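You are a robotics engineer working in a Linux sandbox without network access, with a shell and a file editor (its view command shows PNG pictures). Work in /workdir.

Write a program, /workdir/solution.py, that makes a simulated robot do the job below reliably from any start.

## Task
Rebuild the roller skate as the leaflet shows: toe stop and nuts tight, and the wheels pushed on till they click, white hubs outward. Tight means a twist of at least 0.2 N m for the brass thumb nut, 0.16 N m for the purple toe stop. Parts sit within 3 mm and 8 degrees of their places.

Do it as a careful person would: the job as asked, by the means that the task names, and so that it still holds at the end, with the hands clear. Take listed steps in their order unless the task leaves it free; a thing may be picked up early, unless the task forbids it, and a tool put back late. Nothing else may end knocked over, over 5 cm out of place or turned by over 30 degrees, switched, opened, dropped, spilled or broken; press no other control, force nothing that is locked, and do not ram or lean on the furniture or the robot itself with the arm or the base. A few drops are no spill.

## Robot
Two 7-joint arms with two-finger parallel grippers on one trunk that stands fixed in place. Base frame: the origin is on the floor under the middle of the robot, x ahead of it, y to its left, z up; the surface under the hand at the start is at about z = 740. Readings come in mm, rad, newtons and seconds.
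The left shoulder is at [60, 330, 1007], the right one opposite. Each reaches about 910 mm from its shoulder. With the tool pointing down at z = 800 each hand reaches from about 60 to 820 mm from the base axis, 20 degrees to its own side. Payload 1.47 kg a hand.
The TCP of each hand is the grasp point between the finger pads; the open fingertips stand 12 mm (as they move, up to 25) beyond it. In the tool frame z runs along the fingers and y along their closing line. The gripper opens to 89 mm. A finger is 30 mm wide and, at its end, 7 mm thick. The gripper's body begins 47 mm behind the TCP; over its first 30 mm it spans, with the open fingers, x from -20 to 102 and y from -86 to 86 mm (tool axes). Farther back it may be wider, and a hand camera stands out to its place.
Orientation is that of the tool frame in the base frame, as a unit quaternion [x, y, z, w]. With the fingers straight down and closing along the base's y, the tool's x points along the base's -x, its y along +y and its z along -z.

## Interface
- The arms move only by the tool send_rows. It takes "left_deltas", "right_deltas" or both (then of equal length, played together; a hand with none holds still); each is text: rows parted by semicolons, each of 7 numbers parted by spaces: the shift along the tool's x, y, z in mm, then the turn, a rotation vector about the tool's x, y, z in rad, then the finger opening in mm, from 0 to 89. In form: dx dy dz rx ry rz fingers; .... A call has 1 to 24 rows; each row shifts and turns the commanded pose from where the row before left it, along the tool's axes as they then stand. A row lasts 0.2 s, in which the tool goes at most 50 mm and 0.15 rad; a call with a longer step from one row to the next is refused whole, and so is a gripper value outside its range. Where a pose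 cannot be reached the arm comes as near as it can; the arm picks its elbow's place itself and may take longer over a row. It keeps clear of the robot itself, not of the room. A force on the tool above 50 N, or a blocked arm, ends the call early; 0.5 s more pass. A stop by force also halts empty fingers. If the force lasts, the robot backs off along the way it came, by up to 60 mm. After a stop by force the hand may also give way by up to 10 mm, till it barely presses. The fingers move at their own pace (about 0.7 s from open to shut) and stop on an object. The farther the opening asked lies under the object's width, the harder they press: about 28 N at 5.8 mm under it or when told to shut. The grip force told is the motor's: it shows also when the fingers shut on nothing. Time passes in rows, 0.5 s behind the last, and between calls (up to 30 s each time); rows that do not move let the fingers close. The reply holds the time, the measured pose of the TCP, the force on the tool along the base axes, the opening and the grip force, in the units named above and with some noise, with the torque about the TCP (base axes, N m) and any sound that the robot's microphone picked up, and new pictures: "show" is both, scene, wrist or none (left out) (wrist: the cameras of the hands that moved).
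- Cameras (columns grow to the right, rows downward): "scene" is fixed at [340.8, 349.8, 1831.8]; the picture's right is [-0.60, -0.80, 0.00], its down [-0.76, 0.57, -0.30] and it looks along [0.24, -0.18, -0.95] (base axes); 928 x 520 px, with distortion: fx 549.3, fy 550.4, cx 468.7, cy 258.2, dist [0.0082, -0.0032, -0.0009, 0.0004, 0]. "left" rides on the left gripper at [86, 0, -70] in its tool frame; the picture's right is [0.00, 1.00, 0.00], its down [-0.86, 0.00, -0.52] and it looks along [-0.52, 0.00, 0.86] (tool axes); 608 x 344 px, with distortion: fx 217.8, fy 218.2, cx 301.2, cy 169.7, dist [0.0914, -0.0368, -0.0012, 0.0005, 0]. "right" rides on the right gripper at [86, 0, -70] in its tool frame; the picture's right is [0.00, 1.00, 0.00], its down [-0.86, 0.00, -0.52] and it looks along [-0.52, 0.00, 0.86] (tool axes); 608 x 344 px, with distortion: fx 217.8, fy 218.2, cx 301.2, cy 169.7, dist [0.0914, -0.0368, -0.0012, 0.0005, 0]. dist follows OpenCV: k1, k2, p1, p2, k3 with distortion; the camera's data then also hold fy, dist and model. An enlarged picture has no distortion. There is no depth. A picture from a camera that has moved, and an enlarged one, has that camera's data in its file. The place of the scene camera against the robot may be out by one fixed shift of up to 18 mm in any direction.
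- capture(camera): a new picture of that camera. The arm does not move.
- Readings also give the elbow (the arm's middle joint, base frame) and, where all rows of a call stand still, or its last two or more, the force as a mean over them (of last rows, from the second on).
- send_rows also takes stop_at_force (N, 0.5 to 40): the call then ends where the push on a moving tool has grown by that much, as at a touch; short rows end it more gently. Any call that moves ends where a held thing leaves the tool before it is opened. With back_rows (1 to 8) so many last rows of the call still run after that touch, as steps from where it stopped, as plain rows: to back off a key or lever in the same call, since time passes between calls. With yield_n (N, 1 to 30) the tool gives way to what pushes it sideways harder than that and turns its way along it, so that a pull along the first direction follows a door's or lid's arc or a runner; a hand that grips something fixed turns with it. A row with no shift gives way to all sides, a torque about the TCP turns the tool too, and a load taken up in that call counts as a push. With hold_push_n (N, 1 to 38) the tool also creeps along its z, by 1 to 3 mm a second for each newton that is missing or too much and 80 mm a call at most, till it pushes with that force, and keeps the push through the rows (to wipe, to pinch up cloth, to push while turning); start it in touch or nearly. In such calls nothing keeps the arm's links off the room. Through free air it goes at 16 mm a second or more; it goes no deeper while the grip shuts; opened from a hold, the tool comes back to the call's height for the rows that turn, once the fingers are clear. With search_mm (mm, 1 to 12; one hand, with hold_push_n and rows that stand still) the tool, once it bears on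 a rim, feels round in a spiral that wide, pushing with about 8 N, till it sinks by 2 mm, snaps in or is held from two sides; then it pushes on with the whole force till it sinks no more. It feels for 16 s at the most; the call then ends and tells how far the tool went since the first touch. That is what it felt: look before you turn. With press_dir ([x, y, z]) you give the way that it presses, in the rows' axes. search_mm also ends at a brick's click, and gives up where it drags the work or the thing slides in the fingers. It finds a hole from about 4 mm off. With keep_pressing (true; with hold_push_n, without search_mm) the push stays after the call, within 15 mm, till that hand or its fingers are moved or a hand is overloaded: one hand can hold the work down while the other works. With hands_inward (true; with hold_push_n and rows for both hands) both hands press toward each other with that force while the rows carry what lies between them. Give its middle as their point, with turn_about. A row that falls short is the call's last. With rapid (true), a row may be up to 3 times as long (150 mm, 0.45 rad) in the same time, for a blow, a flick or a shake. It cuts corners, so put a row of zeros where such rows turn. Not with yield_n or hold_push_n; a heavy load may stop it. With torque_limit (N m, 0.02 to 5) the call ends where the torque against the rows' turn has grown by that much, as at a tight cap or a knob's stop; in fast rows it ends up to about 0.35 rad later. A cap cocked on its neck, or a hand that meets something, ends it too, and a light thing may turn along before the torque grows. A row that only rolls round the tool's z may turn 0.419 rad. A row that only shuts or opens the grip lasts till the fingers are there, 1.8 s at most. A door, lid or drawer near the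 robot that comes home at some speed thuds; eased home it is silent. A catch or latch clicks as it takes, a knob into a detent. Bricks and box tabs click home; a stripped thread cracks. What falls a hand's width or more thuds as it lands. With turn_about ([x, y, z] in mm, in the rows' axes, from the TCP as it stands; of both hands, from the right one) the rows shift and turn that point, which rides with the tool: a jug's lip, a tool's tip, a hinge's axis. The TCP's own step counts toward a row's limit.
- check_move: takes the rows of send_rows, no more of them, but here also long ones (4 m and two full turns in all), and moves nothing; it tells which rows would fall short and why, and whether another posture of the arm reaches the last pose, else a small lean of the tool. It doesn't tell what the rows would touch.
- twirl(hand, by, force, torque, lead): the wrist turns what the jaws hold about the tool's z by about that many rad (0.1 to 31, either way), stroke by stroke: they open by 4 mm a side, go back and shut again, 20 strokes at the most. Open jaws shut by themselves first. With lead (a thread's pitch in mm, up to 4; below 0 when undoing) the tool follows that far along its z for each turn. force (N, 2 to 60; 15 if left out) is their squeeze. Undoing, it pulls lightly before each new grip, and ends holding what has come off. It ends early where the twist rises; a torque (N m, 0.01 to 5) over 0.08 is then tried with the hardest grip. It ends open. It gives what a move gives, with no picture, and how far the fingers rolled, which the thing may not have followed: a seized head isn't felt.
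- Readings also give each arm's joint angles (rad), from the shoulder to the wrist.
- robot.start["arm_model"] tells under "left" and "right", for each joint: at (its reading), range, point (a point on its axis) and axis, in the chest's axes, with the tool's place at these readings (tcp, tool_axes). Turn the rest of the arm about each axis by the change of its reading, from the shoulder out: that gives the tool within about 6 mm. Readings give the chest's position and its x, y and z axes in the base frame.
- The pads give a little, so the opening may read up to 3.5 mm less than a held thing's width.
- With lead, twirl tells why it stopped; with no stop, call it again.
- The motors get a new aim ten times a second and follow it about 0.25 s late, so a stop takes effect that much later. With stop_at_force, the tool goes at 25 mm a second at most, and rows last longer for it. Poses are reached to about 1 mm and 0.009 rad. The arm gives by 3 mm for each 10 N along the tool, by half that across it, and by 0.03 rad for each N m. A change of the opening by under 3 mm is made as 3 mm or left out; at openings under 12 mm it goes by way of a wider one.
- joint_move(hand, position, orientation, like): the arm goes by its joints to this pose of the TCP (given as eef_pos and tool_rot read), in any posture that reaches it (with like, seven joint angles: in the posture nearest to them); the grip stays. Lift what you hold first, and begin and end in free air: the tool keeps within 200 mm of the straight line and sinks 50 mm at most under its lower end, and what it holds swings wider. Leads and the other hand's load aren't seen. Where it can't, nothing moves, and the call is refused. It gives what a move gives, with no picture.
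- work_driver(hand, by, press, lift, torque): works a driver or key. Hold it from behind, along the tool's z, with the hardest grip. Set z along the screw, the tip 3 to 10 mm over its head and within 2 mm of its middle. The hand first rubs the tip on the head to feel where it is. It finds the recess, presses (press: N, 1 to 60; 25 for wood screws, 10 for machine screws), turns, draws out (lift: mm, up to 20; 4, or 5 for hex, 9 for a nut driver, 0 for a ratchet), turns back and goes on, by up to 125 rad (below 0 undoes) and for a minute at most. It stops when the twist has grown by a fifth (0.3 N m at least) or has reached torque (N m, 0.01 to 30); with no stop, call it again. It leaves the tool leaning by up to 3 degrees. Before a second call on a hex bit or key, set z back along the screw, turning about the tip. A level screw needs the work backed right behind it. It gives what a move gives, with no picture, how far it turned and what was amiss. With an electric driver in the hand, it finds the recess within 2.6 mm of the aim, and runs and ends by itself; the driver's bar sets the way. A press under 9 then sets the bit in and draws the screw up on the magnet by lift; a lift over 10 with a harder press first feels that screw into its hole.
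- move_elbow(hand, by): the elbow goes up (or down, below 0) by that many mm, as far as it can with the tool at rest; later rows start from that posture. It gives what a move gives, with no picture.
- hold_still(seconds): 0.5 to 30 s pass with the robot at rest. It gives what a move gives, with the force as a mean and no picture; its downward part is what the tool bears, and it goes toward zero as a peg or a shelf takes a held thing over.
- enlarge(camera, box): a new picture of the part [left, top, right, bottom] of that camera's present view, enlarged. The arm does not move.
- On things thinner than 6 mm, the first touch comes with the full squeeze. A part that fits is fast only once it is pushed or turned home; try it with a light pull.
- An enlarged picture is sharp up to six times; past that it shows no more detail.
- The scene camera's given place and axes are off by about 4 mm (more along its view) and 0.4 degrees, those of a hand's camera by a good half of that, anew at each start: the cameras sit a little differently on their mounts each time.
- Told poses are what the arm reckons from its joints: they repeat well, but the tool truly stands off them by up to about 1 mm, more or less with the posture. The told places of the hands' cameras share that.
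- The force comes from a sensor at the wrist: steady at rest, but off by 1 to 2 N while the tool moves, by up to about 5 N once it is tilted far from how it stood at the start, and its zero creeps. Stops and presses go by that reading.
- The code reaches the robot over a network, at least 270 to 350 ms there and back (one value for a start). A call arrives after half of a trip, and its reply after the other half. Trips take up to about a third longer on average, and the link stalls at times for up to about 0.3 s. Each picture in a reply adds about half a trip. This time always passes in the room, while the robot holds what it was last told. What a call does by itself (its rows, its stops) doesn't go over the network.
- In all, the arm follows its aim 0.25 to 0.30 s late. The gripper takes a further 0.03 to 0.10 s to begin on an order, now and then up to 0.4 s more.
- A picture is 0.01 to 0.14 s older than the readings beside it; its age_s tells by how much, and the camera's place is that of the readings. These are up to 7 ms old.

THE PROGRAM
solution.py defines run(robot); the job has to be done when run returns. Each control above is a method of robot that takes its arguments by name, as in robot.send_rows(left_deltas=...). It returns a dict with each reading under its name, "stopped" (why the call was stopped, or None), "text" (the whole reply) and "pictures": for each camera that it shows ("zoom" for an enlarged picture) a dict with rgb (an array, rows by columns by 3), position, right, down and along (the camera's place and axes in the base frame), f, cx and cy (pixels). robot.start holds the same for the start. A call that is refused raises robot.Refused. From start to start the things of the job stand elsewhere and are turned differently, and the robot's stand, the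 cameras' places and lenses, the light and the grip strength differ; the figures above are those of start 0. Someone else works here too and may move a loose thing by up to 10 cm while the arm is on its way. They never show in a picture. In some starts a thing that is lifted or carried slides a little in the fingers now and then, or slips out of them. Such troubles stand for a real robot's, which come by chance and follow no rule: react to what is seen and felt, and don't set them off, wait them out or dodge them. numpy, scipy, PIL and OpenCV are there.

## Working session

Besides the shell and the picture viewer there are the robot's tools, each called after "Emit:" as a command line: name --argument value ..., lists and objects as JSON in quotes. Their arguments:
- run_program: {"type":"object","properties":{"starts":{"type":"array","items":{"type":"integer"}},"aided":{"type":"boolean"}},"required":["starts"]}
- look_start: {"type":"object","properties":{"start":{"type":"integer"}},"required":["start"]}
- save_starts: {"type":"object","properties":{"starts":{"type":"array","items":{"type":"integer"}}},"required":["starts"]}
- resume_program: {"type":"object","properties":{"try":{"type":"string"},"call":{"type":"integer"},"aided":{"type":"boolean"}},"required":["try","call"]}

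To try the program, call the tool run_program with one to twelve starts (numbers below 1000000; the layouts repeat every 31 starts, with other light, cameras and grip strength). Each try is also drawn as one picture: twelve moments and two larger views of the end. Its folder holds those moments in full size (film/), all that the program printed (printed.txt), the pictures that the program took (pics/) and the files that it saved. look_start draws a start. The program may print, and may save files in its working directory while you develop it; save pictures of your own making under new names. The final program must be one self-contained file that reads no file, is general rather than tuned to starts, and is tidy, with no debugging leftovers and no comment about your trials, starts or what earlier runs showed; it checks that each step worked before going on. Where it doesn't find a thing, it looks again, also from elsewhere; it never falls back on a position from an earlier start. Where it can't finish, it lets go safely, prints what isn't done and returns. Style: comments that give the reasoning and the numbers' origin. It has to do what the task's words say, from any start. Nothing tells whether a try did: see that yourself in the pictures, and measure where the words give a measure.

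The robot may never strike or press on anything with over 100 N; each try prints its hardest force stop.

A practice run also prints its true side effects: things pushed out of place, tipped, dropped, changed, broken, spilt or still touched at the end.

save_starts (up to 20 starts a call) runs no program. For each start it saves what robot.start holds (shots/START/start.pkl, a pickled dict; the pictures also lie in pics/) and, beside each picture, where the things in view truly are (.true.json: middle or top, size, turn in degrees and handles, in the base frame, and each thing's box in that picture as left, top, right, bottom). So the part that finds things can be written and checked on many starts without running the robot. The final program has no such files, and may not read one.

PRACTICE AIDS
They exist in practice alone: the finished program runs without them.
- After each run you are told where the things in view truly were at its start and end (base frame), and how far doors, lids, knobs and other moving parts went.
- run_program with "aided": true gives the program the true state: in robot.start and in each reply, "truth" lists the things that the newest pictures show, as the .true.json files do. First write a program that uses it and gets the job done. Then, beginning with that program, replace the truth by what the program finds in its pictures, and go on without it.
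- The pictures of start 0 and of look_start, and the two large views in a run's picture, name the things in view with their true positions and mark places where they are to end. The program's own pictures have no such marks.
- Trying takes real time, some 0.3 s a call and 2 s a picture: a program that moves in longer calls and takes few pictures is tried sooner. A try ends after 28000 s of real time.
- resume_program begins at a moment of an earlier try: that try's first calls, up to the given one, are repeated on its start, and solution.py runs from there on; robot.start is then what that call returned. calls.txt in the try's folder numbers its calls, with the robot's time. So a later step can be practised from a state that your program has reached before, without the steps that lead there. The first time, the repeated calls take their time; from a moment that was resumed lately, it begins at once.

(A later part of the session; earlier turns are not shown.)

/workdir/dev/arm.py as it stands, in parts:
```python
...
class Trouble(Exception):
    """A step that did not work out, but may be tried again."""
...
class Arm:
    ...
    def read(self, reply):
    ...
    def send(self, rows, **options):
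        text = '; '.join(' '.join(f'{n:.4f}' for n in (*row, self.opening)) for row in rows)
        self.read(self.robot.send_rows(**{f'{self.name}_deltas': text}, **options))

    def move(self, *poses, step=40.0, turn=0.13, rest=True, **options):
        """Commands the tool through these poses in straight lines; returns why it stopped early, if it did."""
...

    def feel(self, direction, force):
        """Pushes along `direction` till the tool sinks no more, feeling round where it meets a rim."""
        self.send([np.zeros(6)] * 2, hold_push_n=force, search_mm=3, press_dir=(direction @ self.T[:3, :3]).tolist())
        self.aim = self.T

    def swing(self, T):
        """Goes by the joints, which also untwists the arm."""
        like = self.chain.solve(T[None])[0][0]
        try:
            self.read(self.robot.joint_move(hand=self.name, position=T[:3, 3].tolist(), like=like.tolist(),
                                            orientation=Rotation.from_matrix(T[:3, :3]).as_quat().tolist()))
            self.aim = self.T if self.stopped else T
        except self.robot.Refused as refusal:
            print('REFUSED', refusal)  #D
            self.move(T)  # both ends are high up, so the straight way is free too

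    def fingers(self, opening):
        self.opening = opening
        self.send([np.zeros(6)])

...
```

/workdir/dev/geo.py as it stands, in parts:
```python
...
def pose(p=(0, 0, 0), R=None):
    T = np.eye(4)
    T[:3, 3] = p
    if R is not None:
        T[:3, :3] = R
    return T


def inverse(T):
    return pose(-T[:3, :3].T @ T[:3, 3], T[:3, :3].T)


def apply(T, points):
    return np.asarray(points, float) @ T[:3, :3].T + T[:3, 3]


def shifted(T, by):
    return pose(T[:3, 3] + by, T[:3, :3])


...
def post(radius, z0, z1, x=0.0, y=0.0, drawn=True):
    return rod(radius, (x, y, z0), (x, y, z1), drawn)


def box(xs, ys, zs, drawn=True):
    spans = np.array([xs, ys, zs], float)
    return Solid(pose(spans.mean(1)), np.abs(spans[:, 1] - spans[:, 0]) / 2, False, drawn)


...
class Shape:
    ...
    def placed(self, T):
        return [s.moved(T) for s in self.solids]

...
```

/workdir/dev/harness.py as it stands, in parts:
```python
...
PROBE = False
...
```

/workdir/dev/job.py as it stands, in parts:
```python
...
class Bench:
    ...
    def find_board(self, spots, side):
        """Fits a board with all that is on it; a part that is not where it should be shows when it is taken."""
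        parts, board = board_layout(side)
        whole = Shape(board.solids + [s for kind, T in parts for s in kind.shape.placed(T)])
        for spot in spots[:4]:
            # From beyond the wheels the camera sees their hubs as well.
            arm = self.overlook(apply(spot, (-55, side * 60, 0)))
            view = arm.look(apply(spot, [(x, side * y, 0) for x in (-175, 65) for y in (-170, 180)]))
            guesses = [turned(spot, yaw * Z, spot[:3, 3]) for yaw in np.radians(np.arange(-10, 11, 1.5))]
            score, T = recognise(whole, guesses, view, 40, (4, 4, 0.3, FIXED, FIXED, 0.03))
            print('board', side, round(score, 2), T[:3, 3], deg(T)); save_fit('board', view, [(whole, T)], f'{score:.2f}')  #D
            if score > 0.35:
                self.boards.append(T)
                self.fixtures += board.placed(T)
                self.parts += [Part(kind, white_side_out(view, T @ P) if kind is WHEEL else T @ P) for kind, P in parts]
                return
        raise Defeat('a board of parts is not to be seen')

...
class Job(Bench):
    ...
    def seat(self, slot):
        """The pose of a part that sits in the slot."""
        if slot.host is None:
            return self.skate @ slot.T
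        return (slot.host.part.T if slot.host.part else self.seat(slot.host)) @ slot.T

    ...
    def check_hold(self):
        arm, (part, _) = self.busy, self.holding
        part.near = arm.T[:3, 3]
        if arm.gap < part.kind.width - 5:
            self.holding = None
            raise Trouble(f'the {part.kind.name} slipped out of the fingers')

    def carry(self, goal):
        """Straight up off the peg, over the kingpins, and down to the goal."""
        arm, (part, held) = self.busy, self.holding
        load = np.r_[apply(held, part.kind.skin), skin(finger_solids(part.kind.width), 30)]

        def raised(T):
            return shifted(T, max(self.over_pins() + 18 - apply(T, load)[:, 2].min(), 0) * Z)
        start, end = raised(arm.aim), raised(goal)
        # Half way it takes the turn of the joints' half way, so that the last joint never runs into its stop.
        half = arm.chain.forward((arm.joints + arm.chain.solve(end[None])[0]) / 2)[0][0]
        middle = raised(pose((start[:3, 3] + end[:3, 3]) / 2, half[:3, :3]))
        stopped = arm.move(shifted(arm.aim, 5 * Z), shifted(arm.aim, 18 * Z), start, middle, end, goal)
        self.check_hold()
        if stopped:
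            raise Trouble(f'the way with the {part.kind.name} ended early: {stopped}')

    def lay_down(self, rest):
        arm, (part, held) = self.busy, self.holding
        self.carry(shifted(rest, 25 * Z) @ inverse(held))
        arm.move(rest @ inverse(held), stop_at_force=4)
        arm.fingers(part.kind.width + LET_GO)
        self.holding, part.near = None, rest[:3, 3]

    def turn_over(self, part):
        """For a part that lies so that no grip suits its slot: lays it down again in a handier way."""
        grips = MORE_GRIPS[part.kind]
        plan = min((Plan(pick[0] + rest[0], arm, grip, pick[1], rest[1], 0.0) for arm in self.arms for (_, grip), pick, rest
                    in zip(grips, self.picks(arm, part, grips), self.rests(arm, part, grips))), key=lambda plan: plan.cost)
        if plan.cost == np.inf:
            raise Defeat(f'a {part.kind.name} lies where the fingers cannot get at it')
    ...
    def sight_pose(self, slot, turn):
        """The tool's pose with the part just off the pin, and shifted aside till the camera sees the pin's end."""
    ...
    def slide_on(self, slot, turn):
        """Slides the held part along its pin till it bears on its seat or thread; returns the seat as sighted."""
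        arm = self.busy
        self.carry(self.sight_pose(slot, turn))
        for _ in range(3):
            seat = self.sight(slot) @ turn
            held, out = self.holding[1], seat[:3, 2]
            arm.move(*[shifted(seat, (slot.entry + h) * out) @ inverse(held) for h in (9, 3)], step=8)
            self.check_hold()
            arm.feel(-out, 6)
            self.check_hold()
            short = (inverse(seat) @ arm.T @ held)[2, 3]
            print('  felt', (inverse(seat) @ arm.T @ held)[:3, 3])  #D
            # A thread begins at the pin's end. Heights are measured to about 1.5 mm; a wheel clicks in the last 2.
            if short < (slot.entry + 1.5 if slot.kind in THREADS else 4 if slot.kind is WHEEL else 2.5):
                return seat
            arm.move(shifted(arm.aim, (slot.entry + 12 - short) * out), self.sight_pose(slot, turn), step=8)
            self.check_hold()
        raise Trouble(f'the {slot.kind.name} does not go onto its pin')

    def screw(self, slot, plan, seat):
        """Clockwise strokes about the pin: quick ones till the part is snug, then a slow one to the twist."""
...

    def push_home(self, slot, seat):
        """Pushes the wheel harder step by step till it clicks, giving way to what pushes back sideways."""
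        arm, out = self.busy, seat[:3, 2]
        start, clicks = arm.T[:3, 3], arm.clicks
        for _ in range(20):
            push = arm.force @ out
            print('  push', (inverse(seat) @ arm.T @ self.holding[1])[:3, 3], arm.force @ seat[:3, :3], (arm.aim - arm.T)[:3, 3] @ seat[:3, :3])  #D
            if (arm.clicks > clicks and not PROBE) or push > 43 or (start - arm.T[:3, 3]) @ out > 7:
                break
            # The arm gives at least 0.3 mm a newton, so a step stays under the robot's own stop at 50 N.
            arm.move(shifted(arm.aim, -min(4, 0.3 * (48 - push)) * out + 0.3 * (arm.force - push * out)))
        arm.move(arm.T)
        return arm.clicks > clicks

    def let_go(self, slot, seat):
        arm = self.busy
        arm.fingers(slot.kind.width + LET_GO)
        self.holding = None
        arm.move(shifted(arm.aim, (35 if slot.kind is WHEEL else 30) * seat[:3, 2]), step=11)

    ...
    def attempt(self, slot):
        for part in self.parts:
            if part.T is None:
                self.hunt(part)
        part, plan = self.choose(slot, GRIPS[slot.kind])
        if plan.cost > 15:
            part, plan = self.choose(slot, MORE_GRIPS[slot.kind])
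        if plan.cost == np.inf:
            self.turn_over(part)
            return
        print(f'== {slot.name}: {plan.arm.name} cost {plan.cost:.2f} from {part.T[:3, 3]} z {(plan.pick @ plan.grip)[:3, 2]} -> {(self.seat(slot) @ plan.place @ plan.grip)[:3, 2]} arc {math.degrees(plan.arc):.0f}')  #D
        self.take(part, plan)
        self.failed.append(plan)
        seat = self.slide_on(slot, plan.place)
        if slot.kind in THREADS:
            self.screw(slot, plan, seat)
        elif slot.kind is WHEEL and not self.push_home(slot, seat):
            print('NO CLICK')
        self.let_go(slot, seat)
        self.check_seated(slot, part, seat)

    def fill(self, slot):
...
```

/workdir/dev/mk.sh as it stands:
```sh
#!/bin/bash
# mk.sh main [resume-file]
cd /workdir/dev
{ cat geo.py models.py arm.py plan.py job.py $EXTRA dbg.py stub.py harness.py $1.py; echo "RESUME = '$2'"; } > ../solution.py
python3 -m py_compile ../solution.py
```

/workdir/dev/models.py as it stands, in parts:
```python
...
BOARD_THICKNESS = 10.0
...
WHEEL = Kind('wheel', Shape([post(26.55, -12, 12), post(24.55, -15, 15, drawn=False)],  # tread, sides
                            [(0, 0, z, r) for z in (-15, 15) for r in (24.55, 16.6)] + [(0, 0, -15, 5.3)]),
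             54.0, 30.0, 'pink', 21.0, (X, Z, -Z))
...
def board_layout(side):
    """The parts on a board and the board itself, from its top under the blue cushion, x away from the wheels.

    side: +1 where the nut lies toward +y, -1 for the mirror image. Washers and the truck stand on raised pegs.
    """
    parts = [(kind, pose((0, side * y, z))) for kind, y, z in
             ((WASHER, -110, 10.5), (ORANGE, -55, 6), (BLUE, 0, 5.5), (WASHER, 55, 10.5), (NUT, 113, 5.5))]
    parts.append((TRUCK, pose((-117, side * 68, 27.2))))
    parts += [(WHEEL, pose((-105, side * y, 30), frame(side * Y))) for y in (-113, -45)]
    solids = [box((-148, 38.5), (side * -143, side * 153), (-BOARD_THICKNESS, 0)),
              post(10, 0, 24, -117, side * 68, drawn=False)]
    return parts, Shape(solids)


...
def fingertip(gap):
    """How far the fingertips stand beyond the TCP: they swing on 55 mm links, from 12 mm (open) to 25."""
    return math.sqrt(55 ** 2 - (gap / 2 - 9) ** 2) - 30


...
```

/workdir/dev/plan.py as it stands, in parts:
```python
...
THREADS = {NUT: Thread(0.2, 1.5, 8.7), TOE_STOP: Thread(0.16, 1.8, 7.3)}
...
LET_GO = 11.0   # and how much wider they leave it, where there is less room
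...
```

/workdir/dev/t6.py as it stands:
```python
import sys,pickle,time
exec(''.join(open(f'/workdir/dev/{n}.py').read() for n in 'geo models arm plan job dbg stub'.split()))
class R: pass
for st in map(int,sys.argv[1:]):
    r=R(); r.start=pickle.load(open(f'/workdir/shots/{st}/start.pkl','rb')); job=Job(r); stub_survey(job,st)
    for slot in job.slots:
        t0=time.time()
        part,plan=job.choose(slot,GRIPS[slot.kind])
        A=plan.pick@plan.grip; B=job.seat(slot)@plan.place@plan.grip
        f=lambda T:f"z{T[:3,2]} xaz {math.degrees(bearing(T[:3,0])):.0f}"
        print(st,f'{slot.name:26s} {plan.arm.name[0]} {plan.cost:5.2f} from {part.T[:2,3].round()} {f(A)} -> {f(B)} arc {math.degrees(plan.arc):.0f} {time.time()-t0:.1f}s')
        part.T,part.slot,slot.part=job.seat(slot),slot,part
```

View /tmp/a.png

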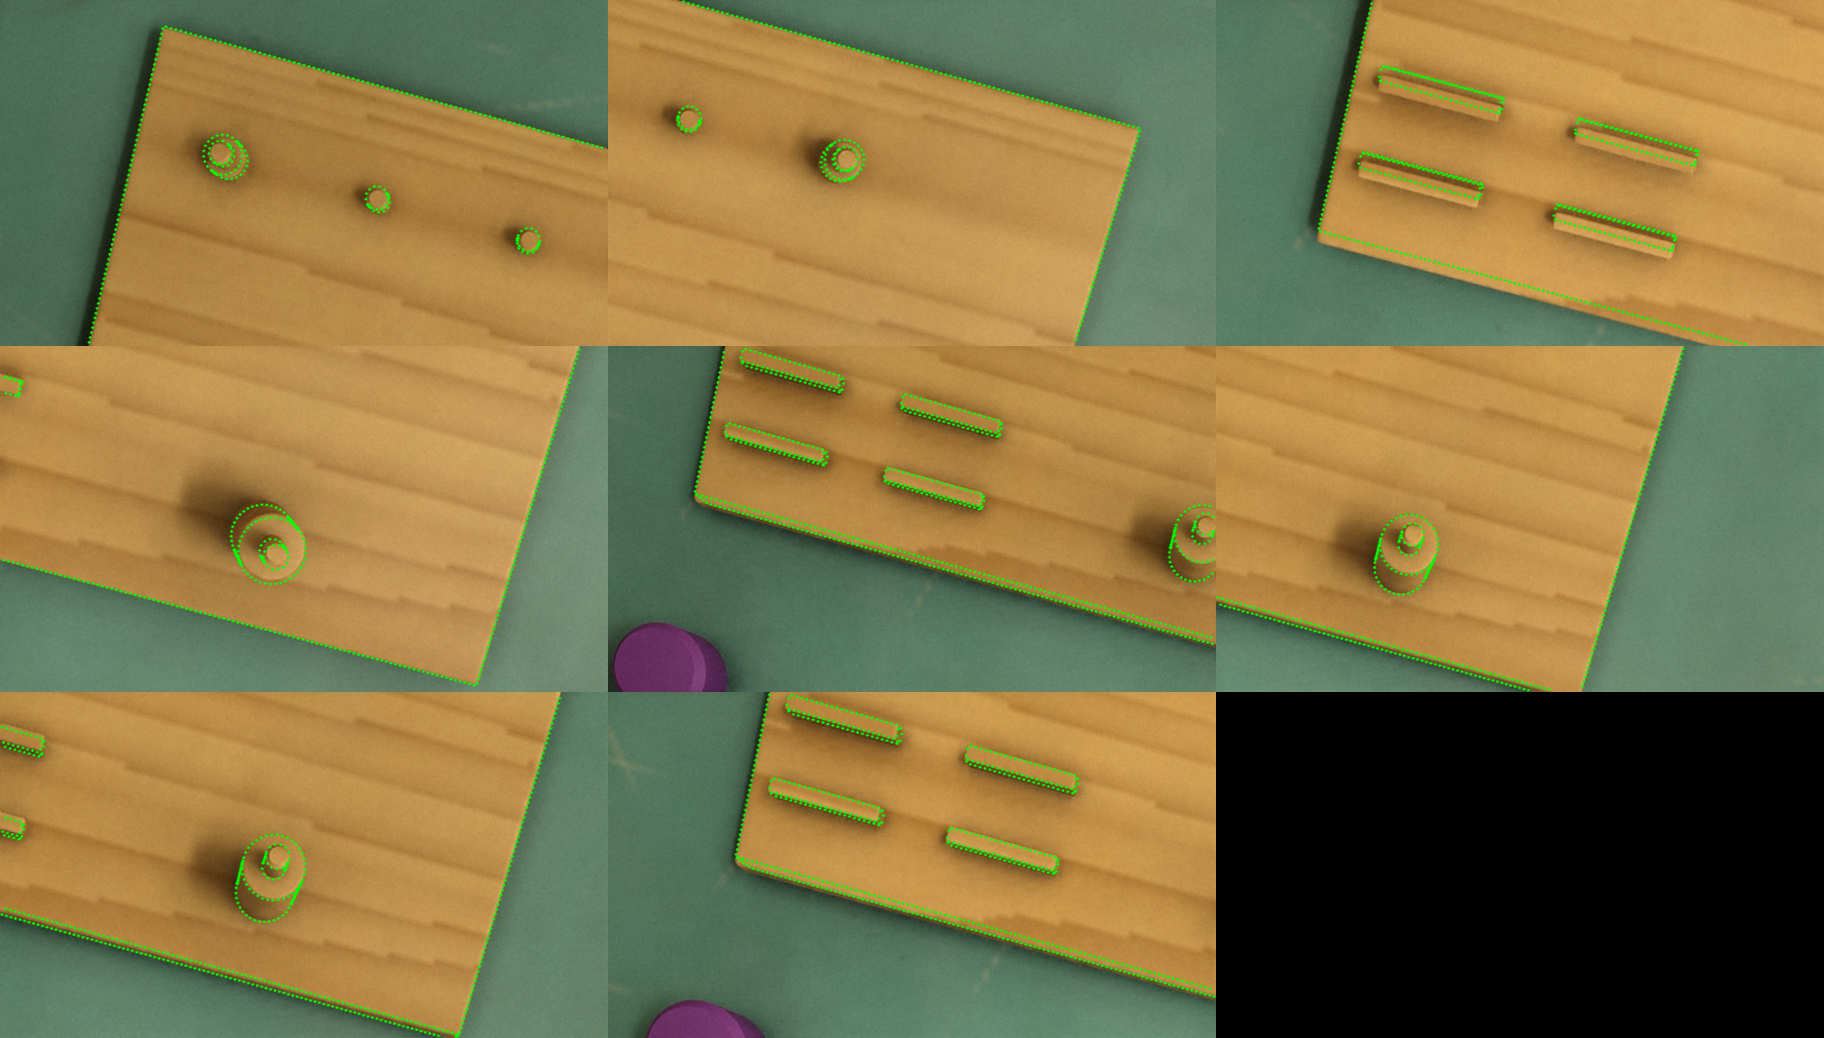

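```bash
cd /workdir/dev; python3 - <<'E'
s=open('models.py').read()
s=s.replace('''    solids = [box((-148, 38.5), (side * -143, side * 153), (-BOARD_THICKNESS, 0)),
              post(10, 0, 24, -117, side * 68, drawn=False)]
''','''    solids = [box((-148, 38.5), (side * -143, side * 153), (-BOARD_THICKNESS, 0))]
    pegs = ((7, 8, 0, -110), (4, 17, 0, -110), (4, 12, 0, -55), (4, 12, 0, 0), (7, 8, 0, 55), (4, 17, 0, 55),
            (11, 24, -117, 68), (4, 35, -117, 68))
    solids += [post(radius, 0, top, x, side * y, drawn=False) for radius, top, x, y in pegs]
    solids += [box((x - 2.5, x + 2.5), (side * y - 21, side * y + 21), (0, 6), False)  # the wheels' rails
               for x in (-120, -90) for y in (-113, -45)]
''')
open('models.py','w').write(s)

s=open('arm.py').read()
a=s.index("    def feel("); b=s.index("    def swing(")
s=s[:a]+'''    def press(self, direction, rows, **options):
        """Goes along `direction`, at 3 mm a row, till it pushes with 6 N; eases off and returns where it got."""
        free = self.force
        self.send([np.zeros(6)] * rows, hold_push_n=6, press_dir=(direction @ self.T[:3, :3]).tolist(), **options)
        reached = self.T
        self.ease(free)
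        return reached

    def ease(self, free):
        """Gives way till the force reads as it did in free air, so that the hand won't spring when it lets go."""
        for _ in range(5):
            self.aim, load = self.T, self.force - free
            if np.linalg.norm(load) < 2.5:
                return
            self.move(shifted(self.aim, 0.4 * load), rest=False)
        self.aim = self.T

'''+s[b:]
open('arm.py','w').write(s)

s=open('job.py').read()
a=s.index("            self.check_hold()\n            arm.feel(-out, 6)"); b=s.index("        raise Trouble(f'the {slot.kind.name} does not go onto its pin')")
s=s[:a]+'''            self.check_hold()
            # Heights are measured to about 1.5 mm. A thread begins at the pin's end; a wheel clicks in the last 2 mm.
            enough = slot.entry + 1.5 if slot.kind in THREADS else 4 if slot.kind is WHEEL else 2.5
            short = np.inf
            if slot.kind not in THREADS:
                short = (inverse(seat) @ arm.press(-out, int(slot.entry / 3) + 6) @ held)[2, 3]
                print('  pressed', round(short, 2), (inverse(seat) @ arm.T @ held)[:3, 3])  #D
                self.check_hold()
            if short > enough:  # it is caught on a rim, or has to be centred on its thread: feel round
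                short = (inverse(seat) @ arm.press(-out, 2, search_mm=3) @ held)[2, 3]
                print('  felt', round(short, 2), (inverse(seat) @ arm.T @ held)[:3, 3])  #D
                self.check_hold()
            if short <= enough:
                return seat
            arm.move(shifted(arm.aim, (slot.entry + 12 - short) * out), self.sight_pose(slot, turn), step=8)
            self.check_hold()
'''+s[b:]
a=s.index("    def push_home("); b=s.index("    def let_go(")
s=s[:a]+'''    def push_home(self, out):
        """Pushes against `out` harder step by step till it clicks, giving way to what pushes back sideways."""
        arm = self.busy
        start, free, clicks = arm.T[:3, 3], arm.force, arm.clicks
        for _ in range(24):
            push = arm.force @ out
            sideways = arm.force - push * out
            print('  push', round((start - arm.T[:3, 3]) @ out, 2), round(push, 1), sideways)  #D
            if (arm.clicks > clicks and not PROBE) or push > 43 or (start - arm.T[:3, 3]) @ out > 6:
                break
            # The arm gives 0.3 to 1 mm a newton, so a step stays under the robot's own stop at 50 N.
            step = min(4 if np.linalg.norm(sideways) < 4 else 2, 0.3 * (48 - push))
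            arm.move(shifted(arm.aim, 0.45 * sideways - step * out))
        arm.move(arm.T)
        arm.ease(free)
        return arm.clicks > clicks

    def push_with_fingertips(self, seat):
        """For a wheel that is stiffer than the pads can hold (about 35 N): the shut fingers' corner on its hub."""
        arm, out, R = self.busy, seat[:3, 2], self.busy.aim[:3, :3]
        arm.move(shifted(arm.aim, 20 * out))
        arm.fingers(0)
        on_hub = pose(apply(seat, (0, 0, WHEEL.height / 2)) - R @ (15, 0, fingertip(0)), R)
        arm.move(shifted(on_hub, 12 * out), step=11)
        arm.press(-out, 10)
        clicked = self.push_home(out)
        arm.move(shifted(arm.aim, 15 * out))
        arm.fingers(WHEEL.width + LET_GO)
        return clicked

'''+s[b:]
s=s.replace('''        seat = self.slide_on(slot, plan.place)
        if slot.kind in THREADS:
            self.screw(slot, plan, seat)
        elif slot.kind is WHEEL and not self.push_home(slot, seat):
            print('NO CLICK')
        self.let_go(slot, seat)
''','''        seat = self.slide_on(slot, plan.place)
        if slot.kind in THREADS:
            self.screw(slot, plan, seat)
        loose = slot.kind is WHEEL and not self.push_home(seat[:3, 2])
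        self.let_go(slot, seat)
        if loose and not self.push_with_fingertips(seat):
            print(f'Not done: the {slot.name} was pushed with over 40 N, but no click was heard.')
''')
s=s.replace("self.fixtures += board.placed(T)","self.fixtures += board.placed(T)")
open('job.py','w').write(s)
E
python3 t6.py 0 | head -20; ./mk.sh main
```

```text
0 toe stop                   l  3.17 from [528. -20.] z[ 0.49 -0.41 -0.77] xaz -40 -> z[ 0.11  0.63 -0.77] xaz 80 arc 200 0.3s
0 lower rear steel washer    l  1.18 from [684. 506.] z[ 0.49  0.1  -0.87] xaz 12 -> z[ 0.47 -0.17 -0.87] xaz -20 arc 0 1.2s
0 lower front steel washer   r  1.17 from [ 753. -205.] z[ 0.49  0.09 -0.87] xaz 11 -> z[ 0.38  0.32 -0.87] xaz 40 arc 0 0.9s
0 rear orange cushion        l  1.40 from [688. 396.] z[ 0.46  0.19 -0.87] xaz 22 -> z[ 0.47 -0.17 -0.87] xaz -20 arc 0 0.6s
0 front orange cushion       r  1.66 from [753. -95.] z[ 0.38  0.32 -0.87] xaz 41 -> z[ 0.38  0.32 -0.87] xaz 40 arc 0 0.3s
0 rear truck                 l  2.54 from [ 637. -219.] z[ 0.3  -0.5  -0.81] xaz -101 -> z[ 0.3  -0.5  -0.81] xaz -101 arc 0 0.4s
0 front truck                l  2.88 from [567. 515.] z[-0.18  0.34 -0.93] xaz 88 -> z[ 0.16 -0.34 -0.93] xaz -94 arc 0 0.2s
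0 rear blue cushion          l  1.51 from [686. 451.] z[ 0.64  0.02 -0.77] xaz 2 -> z[ 0.63 -0.11 -0.77] xaz -10 arc 0 0.5s
0 front blue cushion         r  0.96 from [ 753. -150.] z[ 0.63  0.12 -0.77] xaz 11 -> z[ 0.63  0.11 -0.77] xaz 10 arc 0 0.3s
0 upper rear steel washer    l  1.41 from [690. 341.] z[ 0.54  0.34 -0.77] xaz 32 -> z[ 0.6  -0.22 -0.77] xaz -20 arc 0 0.6s
0 upper front steel washer   r  1.63 from [752. -40.] z[ 0.47  0.18 -0.87] xaz 21 -> z[ 0.47  0.17 -0.87] xaz 20 arc 0 0.3s
0 rear brass thumb nut       l  4.18 from [682. 564.] z[ 0.6   0.24 -0.77] xaz 22 -> z[ 0.41  0.49 -0.77] xaz 50 arc 130 0.5s
0 front brass thumb nut      r  4.55 from [ 754. -263.] z[ 0.75  0.14 -0.64] xaz 11 -> z[-0.13  0.75 -0.64] xaz 100 arc 120 0.2s
0 rear left wheel            l  2.88 from [585. 334.] z[ 0.18 -0.22 -0.96] xaz -90 -> z[ 0.49 -0.22 -0.84] xaz -97 arc 0 1.1s
0 rear right wheel           r  3.26 from [647. -38.] z[ 0.15  0.42 -0.89] xaz 95 -> z[ 0.78  0.42 -0.45] xaz 112 arc 0 0.8s
0 front right wheel          r  2.70 from [ 648. -106.] z[ 0.17  0.23 -0.96] xaz 93 -> z[ 0.63  0.22 -0.75] xaz 98 arc 0 0.6s
0 front left wheel           l  2.73 from [583. 402.] z[ 0.18 -0.22 -0.96] xaz -90 -> z[ 0.63 -0.22 -0.75] xaz -98 arc 0 0.3s
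```

Emit:
run_program --starts '[1,2]'

```text
start 1: the program ran to its end; ended at 321 s after 142 calls; force stops 0; side effects: none; picture: runs/021_start1/film.png
truly, at the start (base frame, mm): steel washer middle [651.0, 203.0, 760.0], turned -107.0 degrees; orange cushion middle [668.0, 255.0, 756.0], turned -107.0 degrees; blue cushion middle [684.0, 308.0, 755.0], turned -107.0 degrees; steel washer middle [701.0, 360.0, 760.0], turned -107.0 degrees; skate truck middle [605.0, 404.0, 773.0], turned -17.0 degrees; steel washer middle [709.0, -66.0, 760.0], turned -96.0 degrees; orange cushion middle [703.0, -121.0, 756.0], turned -96.0 degrees; blue cushion middle [698.0, -176.0, 755.0], turned -96.0 degrees; steel washer middle [692.0, -230.0, 760.0], turned -96.0 degrees; skate truck middle [588.0, -233.0, 773.0], turned -6.0 degrees; pink wheel middle [550.0, 232.0, 780.0], turned -85.0 degrees; pink wheel middle [570.0, 297.0, 780.0], turned -85.0 degrees; brass thumb nut middle [718.0, 416.0, 755.0], turned -107.0 degrees; pink wheel middle [605.0, -53.0, 780.0], turned -118.0 degrees; pink wheel middle [598.0, -120.0, 780.0], turned -118.0 degrees; brass thumb nut middle [687.0, -288.0, 755.0], turned -96.0 degrees
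truly, at the end (base frame, mm): steel washer middle [651.0, 203.0, 760.0], turned -107.0 degrees; orange cushion middle [668.0, 255.0, 756.0], turned -107.0 degrees; blue cushion middle [684.0, 308.0, 755.0], turned -107.0 degrees; steel washer middle [701.0, 360.0, 760.0], turned -107.0 degrees; skate truck middle [605.0, 404.0, 773.0], turned -17.0 degrees; steel washer middle [709.0, -66.0, 760.0], turned -96.0 degrees; orange cushion middle [703.0, -121.0, 756.0], turned -96.0 degrees; blue cushion middle [698.0, -176.0, 755.0], turned -96.0 degrees; steel washer middle [692.0, -230.0, 760.0], turned -96.0 degrees; skate truck middle [588.0, -233.0, 773.0], turned -6.0 degrees; pink wheel middle [550.0, 232.0, 780.0], turned -18.0 degrees; pink wheel middle [570.0, 296.0, 780.0], turned -18.0 degrees; brass thumb nut middle [718.0, 416.0, 755.0], turned -107.0 degrees; pink wheel middle [605.0, -53.0, 780.0], turned -118.0 degrees; pink wheel middle [598.0, -120.0, 780.0], turned -118.0 degrees; brass thumb nut middle [687.0, -288.0, 755.0], turned -96.0 degrees
.1 0.0 2.0 0.0 0.7 -0.0
271.1 l fingers<overlook<hunt p[ 613.6  387.7 1044.4] F[-0.3  0.   0.3] M[ 0.   -0.02  0.  ] g88.8 q-0.1 -0.1 0.0 2.0 0.0 0.7 -0.0
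  stray toe stop 0.58 (array([659.36, 386.79, 765.38]), array([ 0.,  0., -1.]))
275.2 l move<pick_out<hunt p[ 542.9  528.6 1045.1] F[-0.3  0.1  0.2] M[-0.01 -0.03  0.  ] g88.8 q-0.3 -0.2 -0.2 2.1 0.2 0.7 -0.4
  two looks 0.4 [659.38 386.53 766.09] [ 0.07 -0.15 -0.99] level 0.29 [659.54 386.27 764.81] [ 0. -0. -1.]
== turn over toe stop: left cost 21.06 z [ 0.31 -0.23 -0.92] -> [ 0.25 -0.08 -0.97] at [659.56 390.83 767.18]
286.0 l swing<take<turn_over p[ 652.1  391.8 1044.6] F[-0.1  0.   0.3] M[0.   0.   0.01] g88.8 q-0.2 0.2 0.0 1.7 0.3 1.0 2.5
288.3 l move<take<turn_over p[651.7 392.4 848.9] F[-0.2 -0.2  0. ] M[ 0.04 -0.03  0.03] g58.1 q-0.2 0.4 0.1 2.0 0.5 0.5 2.2
  pick toe stop 0.19 (array([667.82, 388.56, 767.4 ]), array([8.44, 2.03, 1.31]), array([ 0., -0.,  0.]))
toe stop: the toe stop is not where it was; trying again
291.0 l move<rise<use p[ 625.   389.8 1044.1] F[-0.3  0.  -0.1] M[ 0.01 -0.05  0.02] g58.1 q-0.2 0.1 -0.0 1.8 0.3 1.0 2.4
294.8 l swing<overlook<hunt p[ 613.3  383.3 1044.8] F[-0.4  0.1  0.2] M[-0.02 -0.05  0.  ] g58.1 q-0.1 -0.1 0.1 2.0 0.0 0.7 -0.0
296.3 l fingers<overlook<hunt p[ 613.2  383.4 1044.9] F[-0.3  0.2  0.3] M[-0.02 -0.03  0.  ] g88.8 q-0.1 -0.1 0.1 2.0 0.0 0.7 -0.0
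  stray toe stop 0.61 (array([659.49, 386.92, 765.41]), array([-0.,  0., -1.]))
300.6 l move<pick_out<hunt p[ 544.   529.2 1044.5] F[-0.2 -0.1  0. ] M[ 0.01 -0.03  0.01] g88.8 q-0.3 -0.2 -0.2 2.1 0.2 0.7 -0.4
  two looks 0.41 [659.2  386.71 770.27] [-0.02 -0.06 -1.  ] level 0.27 [659.56 386.07 764.8 ] [-0. -0. -1.]
== turn over toe stop: left cost 21.12 z [ 0.21 -0.19 -0.96] -> [ 0.25 -0.08 -0.97] at [659.56 390.83 767.18]
311.8 l swing<take<turn_over p[ 654.   391.6 1045. ] F[-0.3  0.   0. ] M[ 0.   -0.05  0.01] g88.8 q-0.2 0.3 0.0 1.6 0.2 1.2 2.4
314.1 l move<take<turn_over p[654.1 390.8 846.9] F[0.  0.  0.2] M[0.01 0.   0.01] g58.1 q-0.2 0.4 0.1 1.9 0.3 0.7 2.2
  pick toe stop 0.17 (array([657.35, 388.57, 769.14]), array([-1.85,  1.87, -1.13]), array([ 0., -0.,  0.]))
toe stop: the toe stop is not where it was; trying again
DEFEAT the toe stop could not be fitted
316.9 l move<rise<use p[ 626.9  388.6 1043.4] F[-0.3  0.  -0.6] M[-0.01 -0.05  0.02] g58.1 q-0.2 0.2 0.0 1.7 0.2 1.1 2.4
320.6 l swing<park<use p[ 435.9  518.  1110.4] F[-0.2  0.4  0.9] M[-0.08  0.01 -0.03] g58.1 q-0.5 -0.6 -0.0 2.3 -0.0 0.9 0.0

start 2: the program ran to its end; ended at 213 s after 105 calls; force stops 0; side effects: none; picture: runs/021_start2/film.png
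truly, at the start (base frame, mm): steel washer middle [730.0, 364.0, 760.0], turned -86.0 degrees; orange cushion middle [727.0, 419.0, 756.0], turned -86.0 degrees; blue cushion middle [723.0, 474.0, 755.0], turned -86.0 degrees; steel washer middle [720.0, 529.0, 760.0], turned -86.0 degrees; skate truck middle [615.0, 535.0, 773.0], turned 4.0 degrees; steel washer middle [752.0, -137.0, 760.0], turned -79.0 degrees; orange cushion middle [762.0, -191.0, 756.0], turned -79.0 degrees; blue cushion middle [773.0, -245.0, 755.0], turned -79.0 degrees; steel washer middle [783.0, -299.0, 760.0], turned -79.0 degrees; skate truck middle [684.0, -331.0, 773.0], turned 11.0 degrees; pink wheel middle [625.0, 354.0, 780.0], turned -64.0 degrees; pink wheel middle [621.0, 422.0, 780.0], turned -64.0 degrees; brass thumb nut middle [716.0, 587.0, 755.0], turned -86.0 degrees; pink wheel middle [648.0, -154.0, 780.0], turned -102.0 degrees; pink wheel middle [661.0, -220.0, 780.0], turned -102.0 degrees; brass thumb nut middle [794.0, -356.0, 755.0], turned -79.0 degrees
truly, at the end (base frame, mm): steel washer middle [730.0, 364.0, 760.0], turned -86.0 degrees; orange cushion middle [727.0, 419.0, 756.0], turned -86.0 degrees; blue cushion middle [723.0, 474.0, 755.0], turned -86.0 degrees; steel washer middle [720.0, 529.0, 760.0], turned -86.0 degrees; skate truck middle [615.0, 535.0, 773.0], turned 4.0 degrees; steel washer middle [752.0, -137.0, 760.0], turned -79.0 degrees; orange cushion middle [762.0, -191.0, 756.0], turned -79.0 degrees; blue cushion middle [773.0, -245.0, 755.0], turned -79.0 degrees; steel washer middle [783.0, -299.0, 760.0], turned -79.0 degrees; skate truck middle [684.0, -331.0, 773.0], turned 11.0 degrees; pink wheel middle [625.0, 354.0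, 780.0], turned -173.0 degrees; pink wheel middle [621.0, 422.0, 780.0], turned -174.0 degrees; brass thumb nut middle [716.0, 586.0, 755.0], turned -86.0 degrees; pink wheel middle [648.0, -154.0, 780.0], turned -102.0 degrees; pink wheel middle [661.0, -220.0, 780.0], turned -102.0 degrees; brass thumb nut middle [794.0, -356.0, 755.0], turned -79.0 degrees
 398.08 764.8 ] [ 0. -0. -1.]
164.7 l swing<overlook<hunt p[ 678.3  536.9 1045.2] F[-0.9  0.3 -0.4] M[-0.06 -0.16 -0.03] g88.8 q-0.3 0.3 -0.0 1.6 0.0 0.8 -0.0
  stray toe stop 0.42 (array([679.15, 398.3 , 767.77]), array([-0.06, -0.09, -0.99]))
169.4 l move<pick_out<hunt p[ 526.2  504.4 1045.3] F[-0.6  0.2  0. ] M[-0.05 -0.07 -0.01] g88.8 q-0.3 -0.3 -0.0 2.2 0.0 0.7 -0.0
  two looks 0.34 [678.55 398.82 770.74] [-0.07 -0.25 -0.97] level 0.22 [678.18 396.16 764.85] [-0. -0. -1.]
172.3 l swing<overlook<hunt p[ 504.9  538.2 1045.6] F[-0.6 -0.2 -0.1] M[ 0.  -0.1  0. ] g88.8 q-0.4 -0.3 0.0 2.3 -0.0 0.7 0.0
  stray toe stop 0.26 (array([680.01, 403.49, 771.77]), array([ 0.54,  0.83, -0.1 ]))
176.3 l swing<overlook<hunt p[ 700.8  209.5 1045.1] F[-0.7 -0.4 -0.4] M[ 0.01 -0.12  0.05] g88.8 q0.2 0.3 0.0 1.6 -0.0 0.8 -0.0
  stray toe stop 0.66 (array([677.02, 400.94, 767.05]), array([ 0.01, -0.01, -1.  ]))
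182.3 l move<pick_out<hunt p[ 594.9  566.7 1045.1] F[-0.7  0.  -0.2] M[-0.04 -0.1   0.01] g88.8 q-0.3 0.1 -0.2 1.8 0.4 0.9 -0.9
  two looks 0.24 [678.59 396.93 775.01] [ 0.11  0.17 -0.98] level 0.21 [676.85 401.03 764.82] [ 0.  0. -1.]
185.3 l swing<overlook<hunt p[ 501.6  210.8 1046.1] F[-0.6  0.4  0.1] M[-0.08 -0.08  0.  ] g88.8 q0.3 -0.4 0.0 2.4 0.0 0.7 0.0
  stray toe stop 0.0 False
188.4 l swing<overlook<hunt p[ 654.9   60.9 1045.7] F[-0.5  0.1 -0.1] M[-0.06 -0.07  0.01] g88.8 q0.4 0.3 0.0 1.6 -0.0 0.8 0.0
  stray toe stop 0.0 False
191.5 l swing<overlook<hunt p[ 507.1   44.9 1045.1] F[-0.6 -0.3 -0.1] M[ 0.01 -0.09  0.05] g88.8 q0.5 -0.1 0.1 2.1 0.0 0.7 -0.0
  stray toe stop 0.0 False
195.8 l swing<park<use p[ 436.6  516.9 1110.2] F[-0.8 -0.1  0.1] M[-0.03 -0.11 -0.02] g88.8 q-0.4 -0.6 -0.0 2.3 -0.0 0.9 0.0
197.9 r swing<overlook<hunt p[ 695.7 -171.8 1044. ] F[ 0.2  0.1 -0.2] M[0.   0.03 0.  ] g88.8 q0.2 0.3 0.0 1.6 -0.0 0.8 0.0
  stray toe stop 0.0 False
201.1 r swing<overlook<hunt p[ 505.3 -174.6 1045.1] F[ 0.3  0.  -0.1] M[0.   0.04 0.01] g88.8 q0.3 -0.3 0.0 2.3 0.0 0.7 0.0
  stray toe stop 0.0 False
205.1 r swing<overlook<hunt p[ 703.4 -338.4 1045.3] F[0.3 0.  0. ] M[0.   0.05 0.  ] g88.8 q-0.0 0.2 -0.0 1.7 0.0 0.8 -0.0
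  stray toe stop 0.0 False
209.1 r swing<overlook<hunt p[ 503.9 -339.1 1045.5] F[0.5 0.2 0. ] M[-0.03  0.06 -0.01] g88.8 q-0.0 -0.4 -0.0 2.4 -0.0 0.7 0.0
  stray toe stop 0.0 False
DEFEAT a toe stop is not to be found
212.4 r swing<park<use p[ 472.5 -412.  1109.8] F[ 0.5  0.2 -0.1] M[-0.02  0.05 -0.01] g88.8 q-0.2 -0.6 -0.0 2.3 -0.0 0.9 0.0
```

```bash
cd /workdir/runs/021_start1; cut -c1-200 printed.txt | head -70; ls | head -40
```

```text
3.6 l swing<park<survey p[ 449.6  486.6 1109.9] F[-0.7 -0.2  0.1] M[ 0.02 -0.09 -0.01] g88.8 q-0.4 -0.6 -0.0 2.3 -0.0 0.9 0.0
7.5 r swing<park<survey p[ 469.4 -423.  1109.8] F[-0.1  0.3 -0.1] M[-0.04 -0.03 -0.01] g88.8 q-0.2 -0.6 -0.0 2.3 -0.0 0.9 0.0
10.6 l fingers<find_camera<survey p[ 449.7  486.6 1109.9] F[-0.3  0.1  0.2] M[-0.02 -0.03 -0.02] g44.0 q-0.4 -0.6 -0.0 2.3 -0.0 0.9 0.0
calib left 0.54 [-1.95  1.95  2.87]
13.4 r fingers<find_camera<survey p[ 469.6 -422.6 1109.8] F[-0.1  0.3 -0.2] M[-0.04 -0.02 -0.01] g44.0 q-0.2 -0.6 -0.0 2.3 -0.0 0.9 0.0
calib right 0.59 [ 0.2  -0.8   0.87]
17.3 l swing<overlook<find_skate p[ 645.9   83.  1042.9] F[-0.4 -0.2  0.1] M[ 0.03 -0.04  0.03] g44.0 q0.4 0.2 0.0 1.7 0.0 0.8 -0.0
19.5 l fingers<overlook<find_skate p[ 645.2   81.7 1043. ] F[-0.4 -0.1  0. ] M[ 0.02 -0.06  0.02] g88.8 q0.4 0.2 0.0 1.7 0.0 0.8 -0.0
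skate 0.78 [718.92 110.55 901.45] [-0.01 -0.01  0.11]
25.9 l swing<overlook<find_board p[ 601.4  373.8 1044. ] F[-0.4  0.2  0.1] M[-0.03 -0.04 -0.01] g88.8 q-0.1 -0.1 -0.0 2.1 -0.0 0.7 0.0
board 1 0.7 [684.37 309.67 750.38] [  0.     0.   -17.44]
  hub 1.0 0.38 [137. 116.  83.] [143.  45.  45.]
  hub 1.0 0.22 [170. 148. 105.] [157.  70.  57.]
30.3 l swing<park<use p[ 437.   517.2 1109.8] F[-0.2 -0.1  0.1] M[ 0.   -0.02  0.  ] g88.8 q-0.5 -0.6 -0.0 2.3 -0.0 0.9 0.0
32.0 r swing<overlook<find_board p[ 586.8 -236.2 1044.8] F[-0.4  0.3  0.1] M[-0.04 -0.06 -0.01] g44.0 q0.2 -0.1 0.0 2.1 0.0 0.7 -0.0
33.5 r fingers<overlook<find_board p[ 586.1 -237.4 1044.6] F[-0.4  0.5  0.3] M[-0.08 -0.03 -0.03] g88.8 q0.2 -0.1 0.0 2.1 0.0 0.7 -0.0
board -1 0.66 [ 698.53 -175.91  750.7 ] [ 0.    0.   -5.89]
  hub 1.0 0.39 [253. 249. 217.] [251.  89. 129.]
  hub 1.0 0.24 [255. 254. 253.] [243. 138. 158.]
37.8 r swing<park<use p[ 473.1 -410.9 1110.3] F[-0.4  0.8 -0.2] M[-0.11 -0.07 -0.05] g88.8 q-0.2 -0.6 0.0 2.3 -0.0 0.9 0.0
40.7 l swing<overlook<hunt p[ 486.6  102.8 1044.5] F[-0.2 -0.3 -0.3] M[ 0.03 -0.04  0.02] g88.8 q0.5 -0.3 0.0 2.3 0.0 0.7 -0.0
  stray toe stop 0.91 (array([524.71,  76.11, 764.26]), array([ 0., -0., -1.]))
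45.9 l move<pick_out<hunt p[ 373.   -10.2 1044.7] F[-0.5 -0.2  0.1] M[ 0.04 -0.06  0.04] g88.8 q0.5 -0.4 0.3 2.3 -0.1 0.7 0.4
  two looks 0.9 [524.76  75.74 762.69] [ 0.02 -0.   -1.  ] level 0.7 [524.31  75.2  764.8 ] [ 0. -0. -1.]
CHECKPOINT 26
== turn over toe stop: left cost 13.50 z [ 0.56  0.66 -0.49] -> [ 0.48 -0.15 -0.87] at [659.56 390.83 771.19]
56.0 l swing<take<turn_over p[ 511.6   59.4 1044.4] F[-0.9  0.1  0.4] M[-0.06 -0.02 -0.1 ] g88.8 q1.1 0.3 -0.1 1.8 -1.0 1.5 2.1
58.5 l move<take<turn_over p[511.1  59.9 843. ] F[-0.9  0.   0.3] M[-0.04 -0.03 -0.08] g58.1 q1.0 0.6 -0.1 1.9 -1.0 1.3 2.4
  pick toe stop 0.88 (array([524.75,  76.17, 762.84]), array([-0.01,  0.42,  0.15]), array([0., 0., 0.]))
63.0 l move<take<turn_over p[511.   59.7 774.7] F[-0.7  0.2  0.4] M[-0.06 -0.02 -0.08] g58.1 q1.0 0.7 -0.1 1.9 -1.0 1.2 2.5
64.3 l fingers<take<turn_over p[510.9  59.8 774.7] F[-0.8  0.3  0.6] M[-0.05 -0.02 -0.08] g38.1 q1.0 0.7 -0.1 1.9 -1.0 1.2 2.5
70.8 l move<carry<lay_down p[ 620.6  327.2 1019.7] F[-0.2  0.1 -0.4] M[-0.01 -0.02  0.  ] g37.5 q0.4 0.1 -0.5 1.9 0.1 0.9 2.4
74.8 l move<carry<lay_down p[648.1 394.6 818.2] F[-0.4 -0.3 -0.4] M[ 0.04 -0.04  0.03] g37.5 q0.2 0.4 -0.3 2.1 1.1 0.3 1.8
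77.1 l move<lay_down<turn_over p[647.5 394.7 792.9] F[-0.3  0.1 -0.5] M[-0.01 -0.04  0.01] g37.5 q0.1 0.5 -0.2 2.0 1.2 0.3 1.7
78.4 l fingers<lay_down<turn_over p[647.6 394.6 793.1] F[-0.2 -0.2 -0.1] M[ 0.02 -0.03  0.02] g48.3 q0.1 0.5 -0.2 2.0 1.2 0.3 1.7
81.0 l move<rise<use p[ 620.9  391.4 1045. ] F[-0.4 -0.1  0.1] M[ 0.02 -0.05  0.03] g48.3 q0.4 -0.0 -0.5 2.0 0.3 0.7 2.5
84.9 l swing<overlook<hunt p[ 613.8  387.9 1044.9] F[-0.3  0.  -0.2] M[ 0.   -0.05  0.  ] g48.3 q0.1 -0.1 -0.2 2.0 -0.0 0.7 0.0
86.3 l fingers<overlook<hunt p[ 613.7  388.  1044.6] F[-0.4  0.  -0.2] M[ 0.   -0.06  0.  ] g88.3 q0.1 -0.1 -0.2 2.0 -0.0 0.7 0.0
  stray toe stop 0.57 (array([661.09, 385.44, 765.18]), array([-0.,  0., -1.]))
90.5 l move<pick_out<hunt p[ 575.3  227.3 1044.8] F[-0.3  0.1 -0.1] M[-0.01 -0.04  0.  ] g88.3 q0.2 -0.1 0.0 2.1 -0.2 0.7 0.5
  two looks 0.35 [660.51 385.59 769.32] [ 0.02  0.05 -1.  ] level 0.3 [660.46 385.27 764.8 ] [ 0.  0. -1.]
93.7 l swing<overlook<hunt p[ 702.2  377.1 1045.1] F[-0.6  0.1 -0.2] M[-0.02 -0.09 -0.01] g88.3 q-0.1 0.2 0.0 1.7 -0.0 0.8 0.0
  stray toe stop 0.74 (array([661.71, 385.54, 766.28]), array([-0.09,  0.01, -1.  ]))
98.9 l move<pick_out<hunt p[ 540.6  531.1 1044.8] F[-0.4  0.1  0. ] M[-0.02 -0.06 -0.01] g88.3 q-0.3 -0.2 -0.2 2.1 0.2 0.7 -0.5
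  two looks 0.4 [661.96 384.98 767.7 ] [-0.12 -0.06 -0.99] level 0.31 [661.13 385.32 764.81] [-0. -0. -1.]
== turn over toe stop: left cost 20.93 z [ 0.38 -0.14 -0.91] -> [ 0.48 -0.15 -0.87] at [659.56 390.83 767.18]
107.8 l swing<take<turn_over p[ 651.8  389.7 1044.2] F[ 0.   0.1 -0.1] M[-0.01 -0.01  0.  ] g88.3 q-0.1 0.1 -0.0 1.8 0.3 0.9 -0.4
110.8 l move<take<turn_over p[652.5 388.3 847.8] F[-0.3  0.1  0. ] M[-0.02 -0.04  0.  ] g57.5 q-0.2 0.4 0.1 2.1 0.4 0.4 -0.6
  pick toe stop 0.27 (array([661.03, 384.46, 767.28]), array([-0.94, -0.52, -0.42]), array([-0., -0.,  0.]))
toe stop: the toe stop is not where it was; trying again
113.7 l move<rise<use p[ 625.3  385.6 1044.5] F[-0.1  0.   0.1] M[ 0.   -0.01  0.01] g57.5 q-0.2 0.0 0.0 1.9 0.3 0.8 -0.4
115.3 l swing<overlook<hunt p[ 615.9  382.  1044.3] F[0.  0.3 0. ] M[-0.04  0.01 -0.02] g57.5 q-0.2 -0.1 0.1 2.0 0.0 0.7 -0.0
116.7 l fingers<overlook<hunt p[ 615.9  382.2 1044.2] F[-0.2  0.4  0. ] M[-0.06 -0.02 -0.02] g88.3 q-0.2 -0.1 0.1 2.0 0.0 0.7 -0.0
  stray toe stop 0.57 (array([661.12, 385.53, 765.44]), array([ 0.,  0., -1.]))
120.7 l move<pick_out<hunt p[ 573.2  229.2 1044.7] F[-0.3  0.3  0.1] M[-0.04 -0.03 -0.01] g88.3 q-0.0 -0.2 0.3 2.1 -0.1 0.7 0.4
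  two looks 0.35 [660.46 385.55 772.37] [ 0.03  0.05 -1.  ] level 0.28 [660.54 385.36 764.8 ] [ 0.  0. -1.]
== turn over toe stop: left cost 21.24 z [ 0.29  0.   -0.96] -> [ 0.25 -0.08 -0.97] at [659.56 390.83 767.18]
129.2 l swing<take<turn_over p[ 654.   385.9 1044.7] F[-0.2  0.5 -0.4] M[-0.07 -0.05 -0.01] g88.3 q-0.2 0.2 0.1 1.7 0.0 1.0 -0.3
131.4 l move<take<turn_over p[653.5 385.7 846.7] F[-0.2  0.   0. ] M[ 0.   -0.04  0.01] g57.5 q-0.1 0.4 0.0 2.0 0.0 0.5 -0.3
  pick toe stop 0.33 (array([660.75, 383.88, 773.02]), array([ 0.29, -1.67,  0.64]), array([ 0., -0.,  0.]))
135.3 l move<take<turn_over p[653.2 383.9 795.6] F[-0.1  0.3  0.2] M[-0.05 -0.01  0.  ] g57.5 q-0.1 0.5 0.0 2.0 0.0 0.4 -0.3
137.2 l fingers<take<turn_over p[653.2 384.  796.2] F[0.  0.1 0.3] M[-0.07 -0.01 -0.01] g36.7 q-0.1 0.5 0.0 2.0 0.0 0.4 -0.3
141.6 l move<carry<lay_down p[653.1 392.7 816.1] F[-0.1  0.1 -0.7] M[-0.01 -0.02  0.  ] g36.7 q-0.2 0.5 0.0 1.9 0.2 0.5 -0.6
143.7 l move<lay_down<turn_over p[653.6 392.8 796.7] F[-0.4  0.3  0.5] M[-0.04  0.01  0.  ] g36.7 q-0.2 0.5 0.0 1.9 0.2 0.4 -0.6 stopped in row 2 (left hand): the force on the tool changed by as much 
145.0 l fingers<lay_down<turn_over p[653.6 392.9 796.7] F[-0.1  0.2  0.1] M[-0.03 -0.01  0.  ] g49.7 q-0.2 0.5 0.0 1.9 0.2 0.5 -0.6
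147.5 l move<rise<use p[ 625.8  390.3 1044. ] F[-0.2 -0.1  0.1] M[ 0.02 -0.03  0.02] g49.7 q-0.2 0.1 0.0 1.7 0.1 1.0 -0.5
149.1 l swing<overlook<hunt p[ 612.8  387.1 1044.4] F[-0.3 -0.1  0.2] M[ 0.02 -0.03  0.01] g49.7 q-0.1 -0.1 0.0 2.0 0.0 0.7 -0.0
150.5 l fingers<overlook<hunt p[ 613.   387.4 1044.6] F[-0.3  0.   0. ] M[ 0.   -0.04  0.01] g88.3 q-0.1 -0.1 0.0 2.0 0.0 0.7 -0.0
  stray toe stop 0.61 (array([659.82, 388.83, 765.47]), array([-0.,  0., -1.]))
154.7 l move<pick_out<hunt p[ 573.7  232.3 1044.4] F[-0.3  0.2  0. ] M[-0.03 -0.04 -0.01] g88.3 q-0.0 -0.2 0.2 2.1 -0.2 0.7 0.4
calls.txt
ck26.pkl
f001_pads.jpg
f002_pads.jpg
f003_skate.jpg
f004_skate.jpg
f005_board.jpg
f006_board.jpg
f007_stray_toe_stop.jpg
f008_stray2_toe_stop.jpg
f009_stray2_toe_stop.jpg
f010_pick_toe_stop.jpg
f011_stray_toe_stop.jpg
f012_stray2_toe_stop.jpg
f013_stray2_toe_stop.jpg
f014_stray_toe_stop.jpg
f015_stray2_toe_stop.jpg
f016_stray2_toe_stop.jpg
f017_pick_toe_stop.jpg
f018_stray_toe_stop.jpg
f019_stray2_toe_stop.jpg
f020_stray2_toe_stop.jpg
f021_pick_toe_stop.jpg
f022_stray_toe_stop.jpg
f023_stray2_toe_stop.jpg
f024_stray2_toe_stop.jpg
f025_stray_toe_stop.jpg
f026_stray2_toe_stop.jpg
f027_stray2_toe_stop.jpg
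f028_stray_toe_stop.jpg
f029_stray2_toe_stop.jpg
f030_stray2_toe_stop.jpg
f031_pick_toe_stop.jpg
f032_stray_toe_stop.jpg
f033_stray2_toe_stop.jpg
f034_stray2_toe_stop.jpg
f035_pick_toe_stop.jpg
f036_stray_toe_stop.jpg
f037_stray2_toe_stop.jpg
f038_stray2_toe_stop.jpg
```

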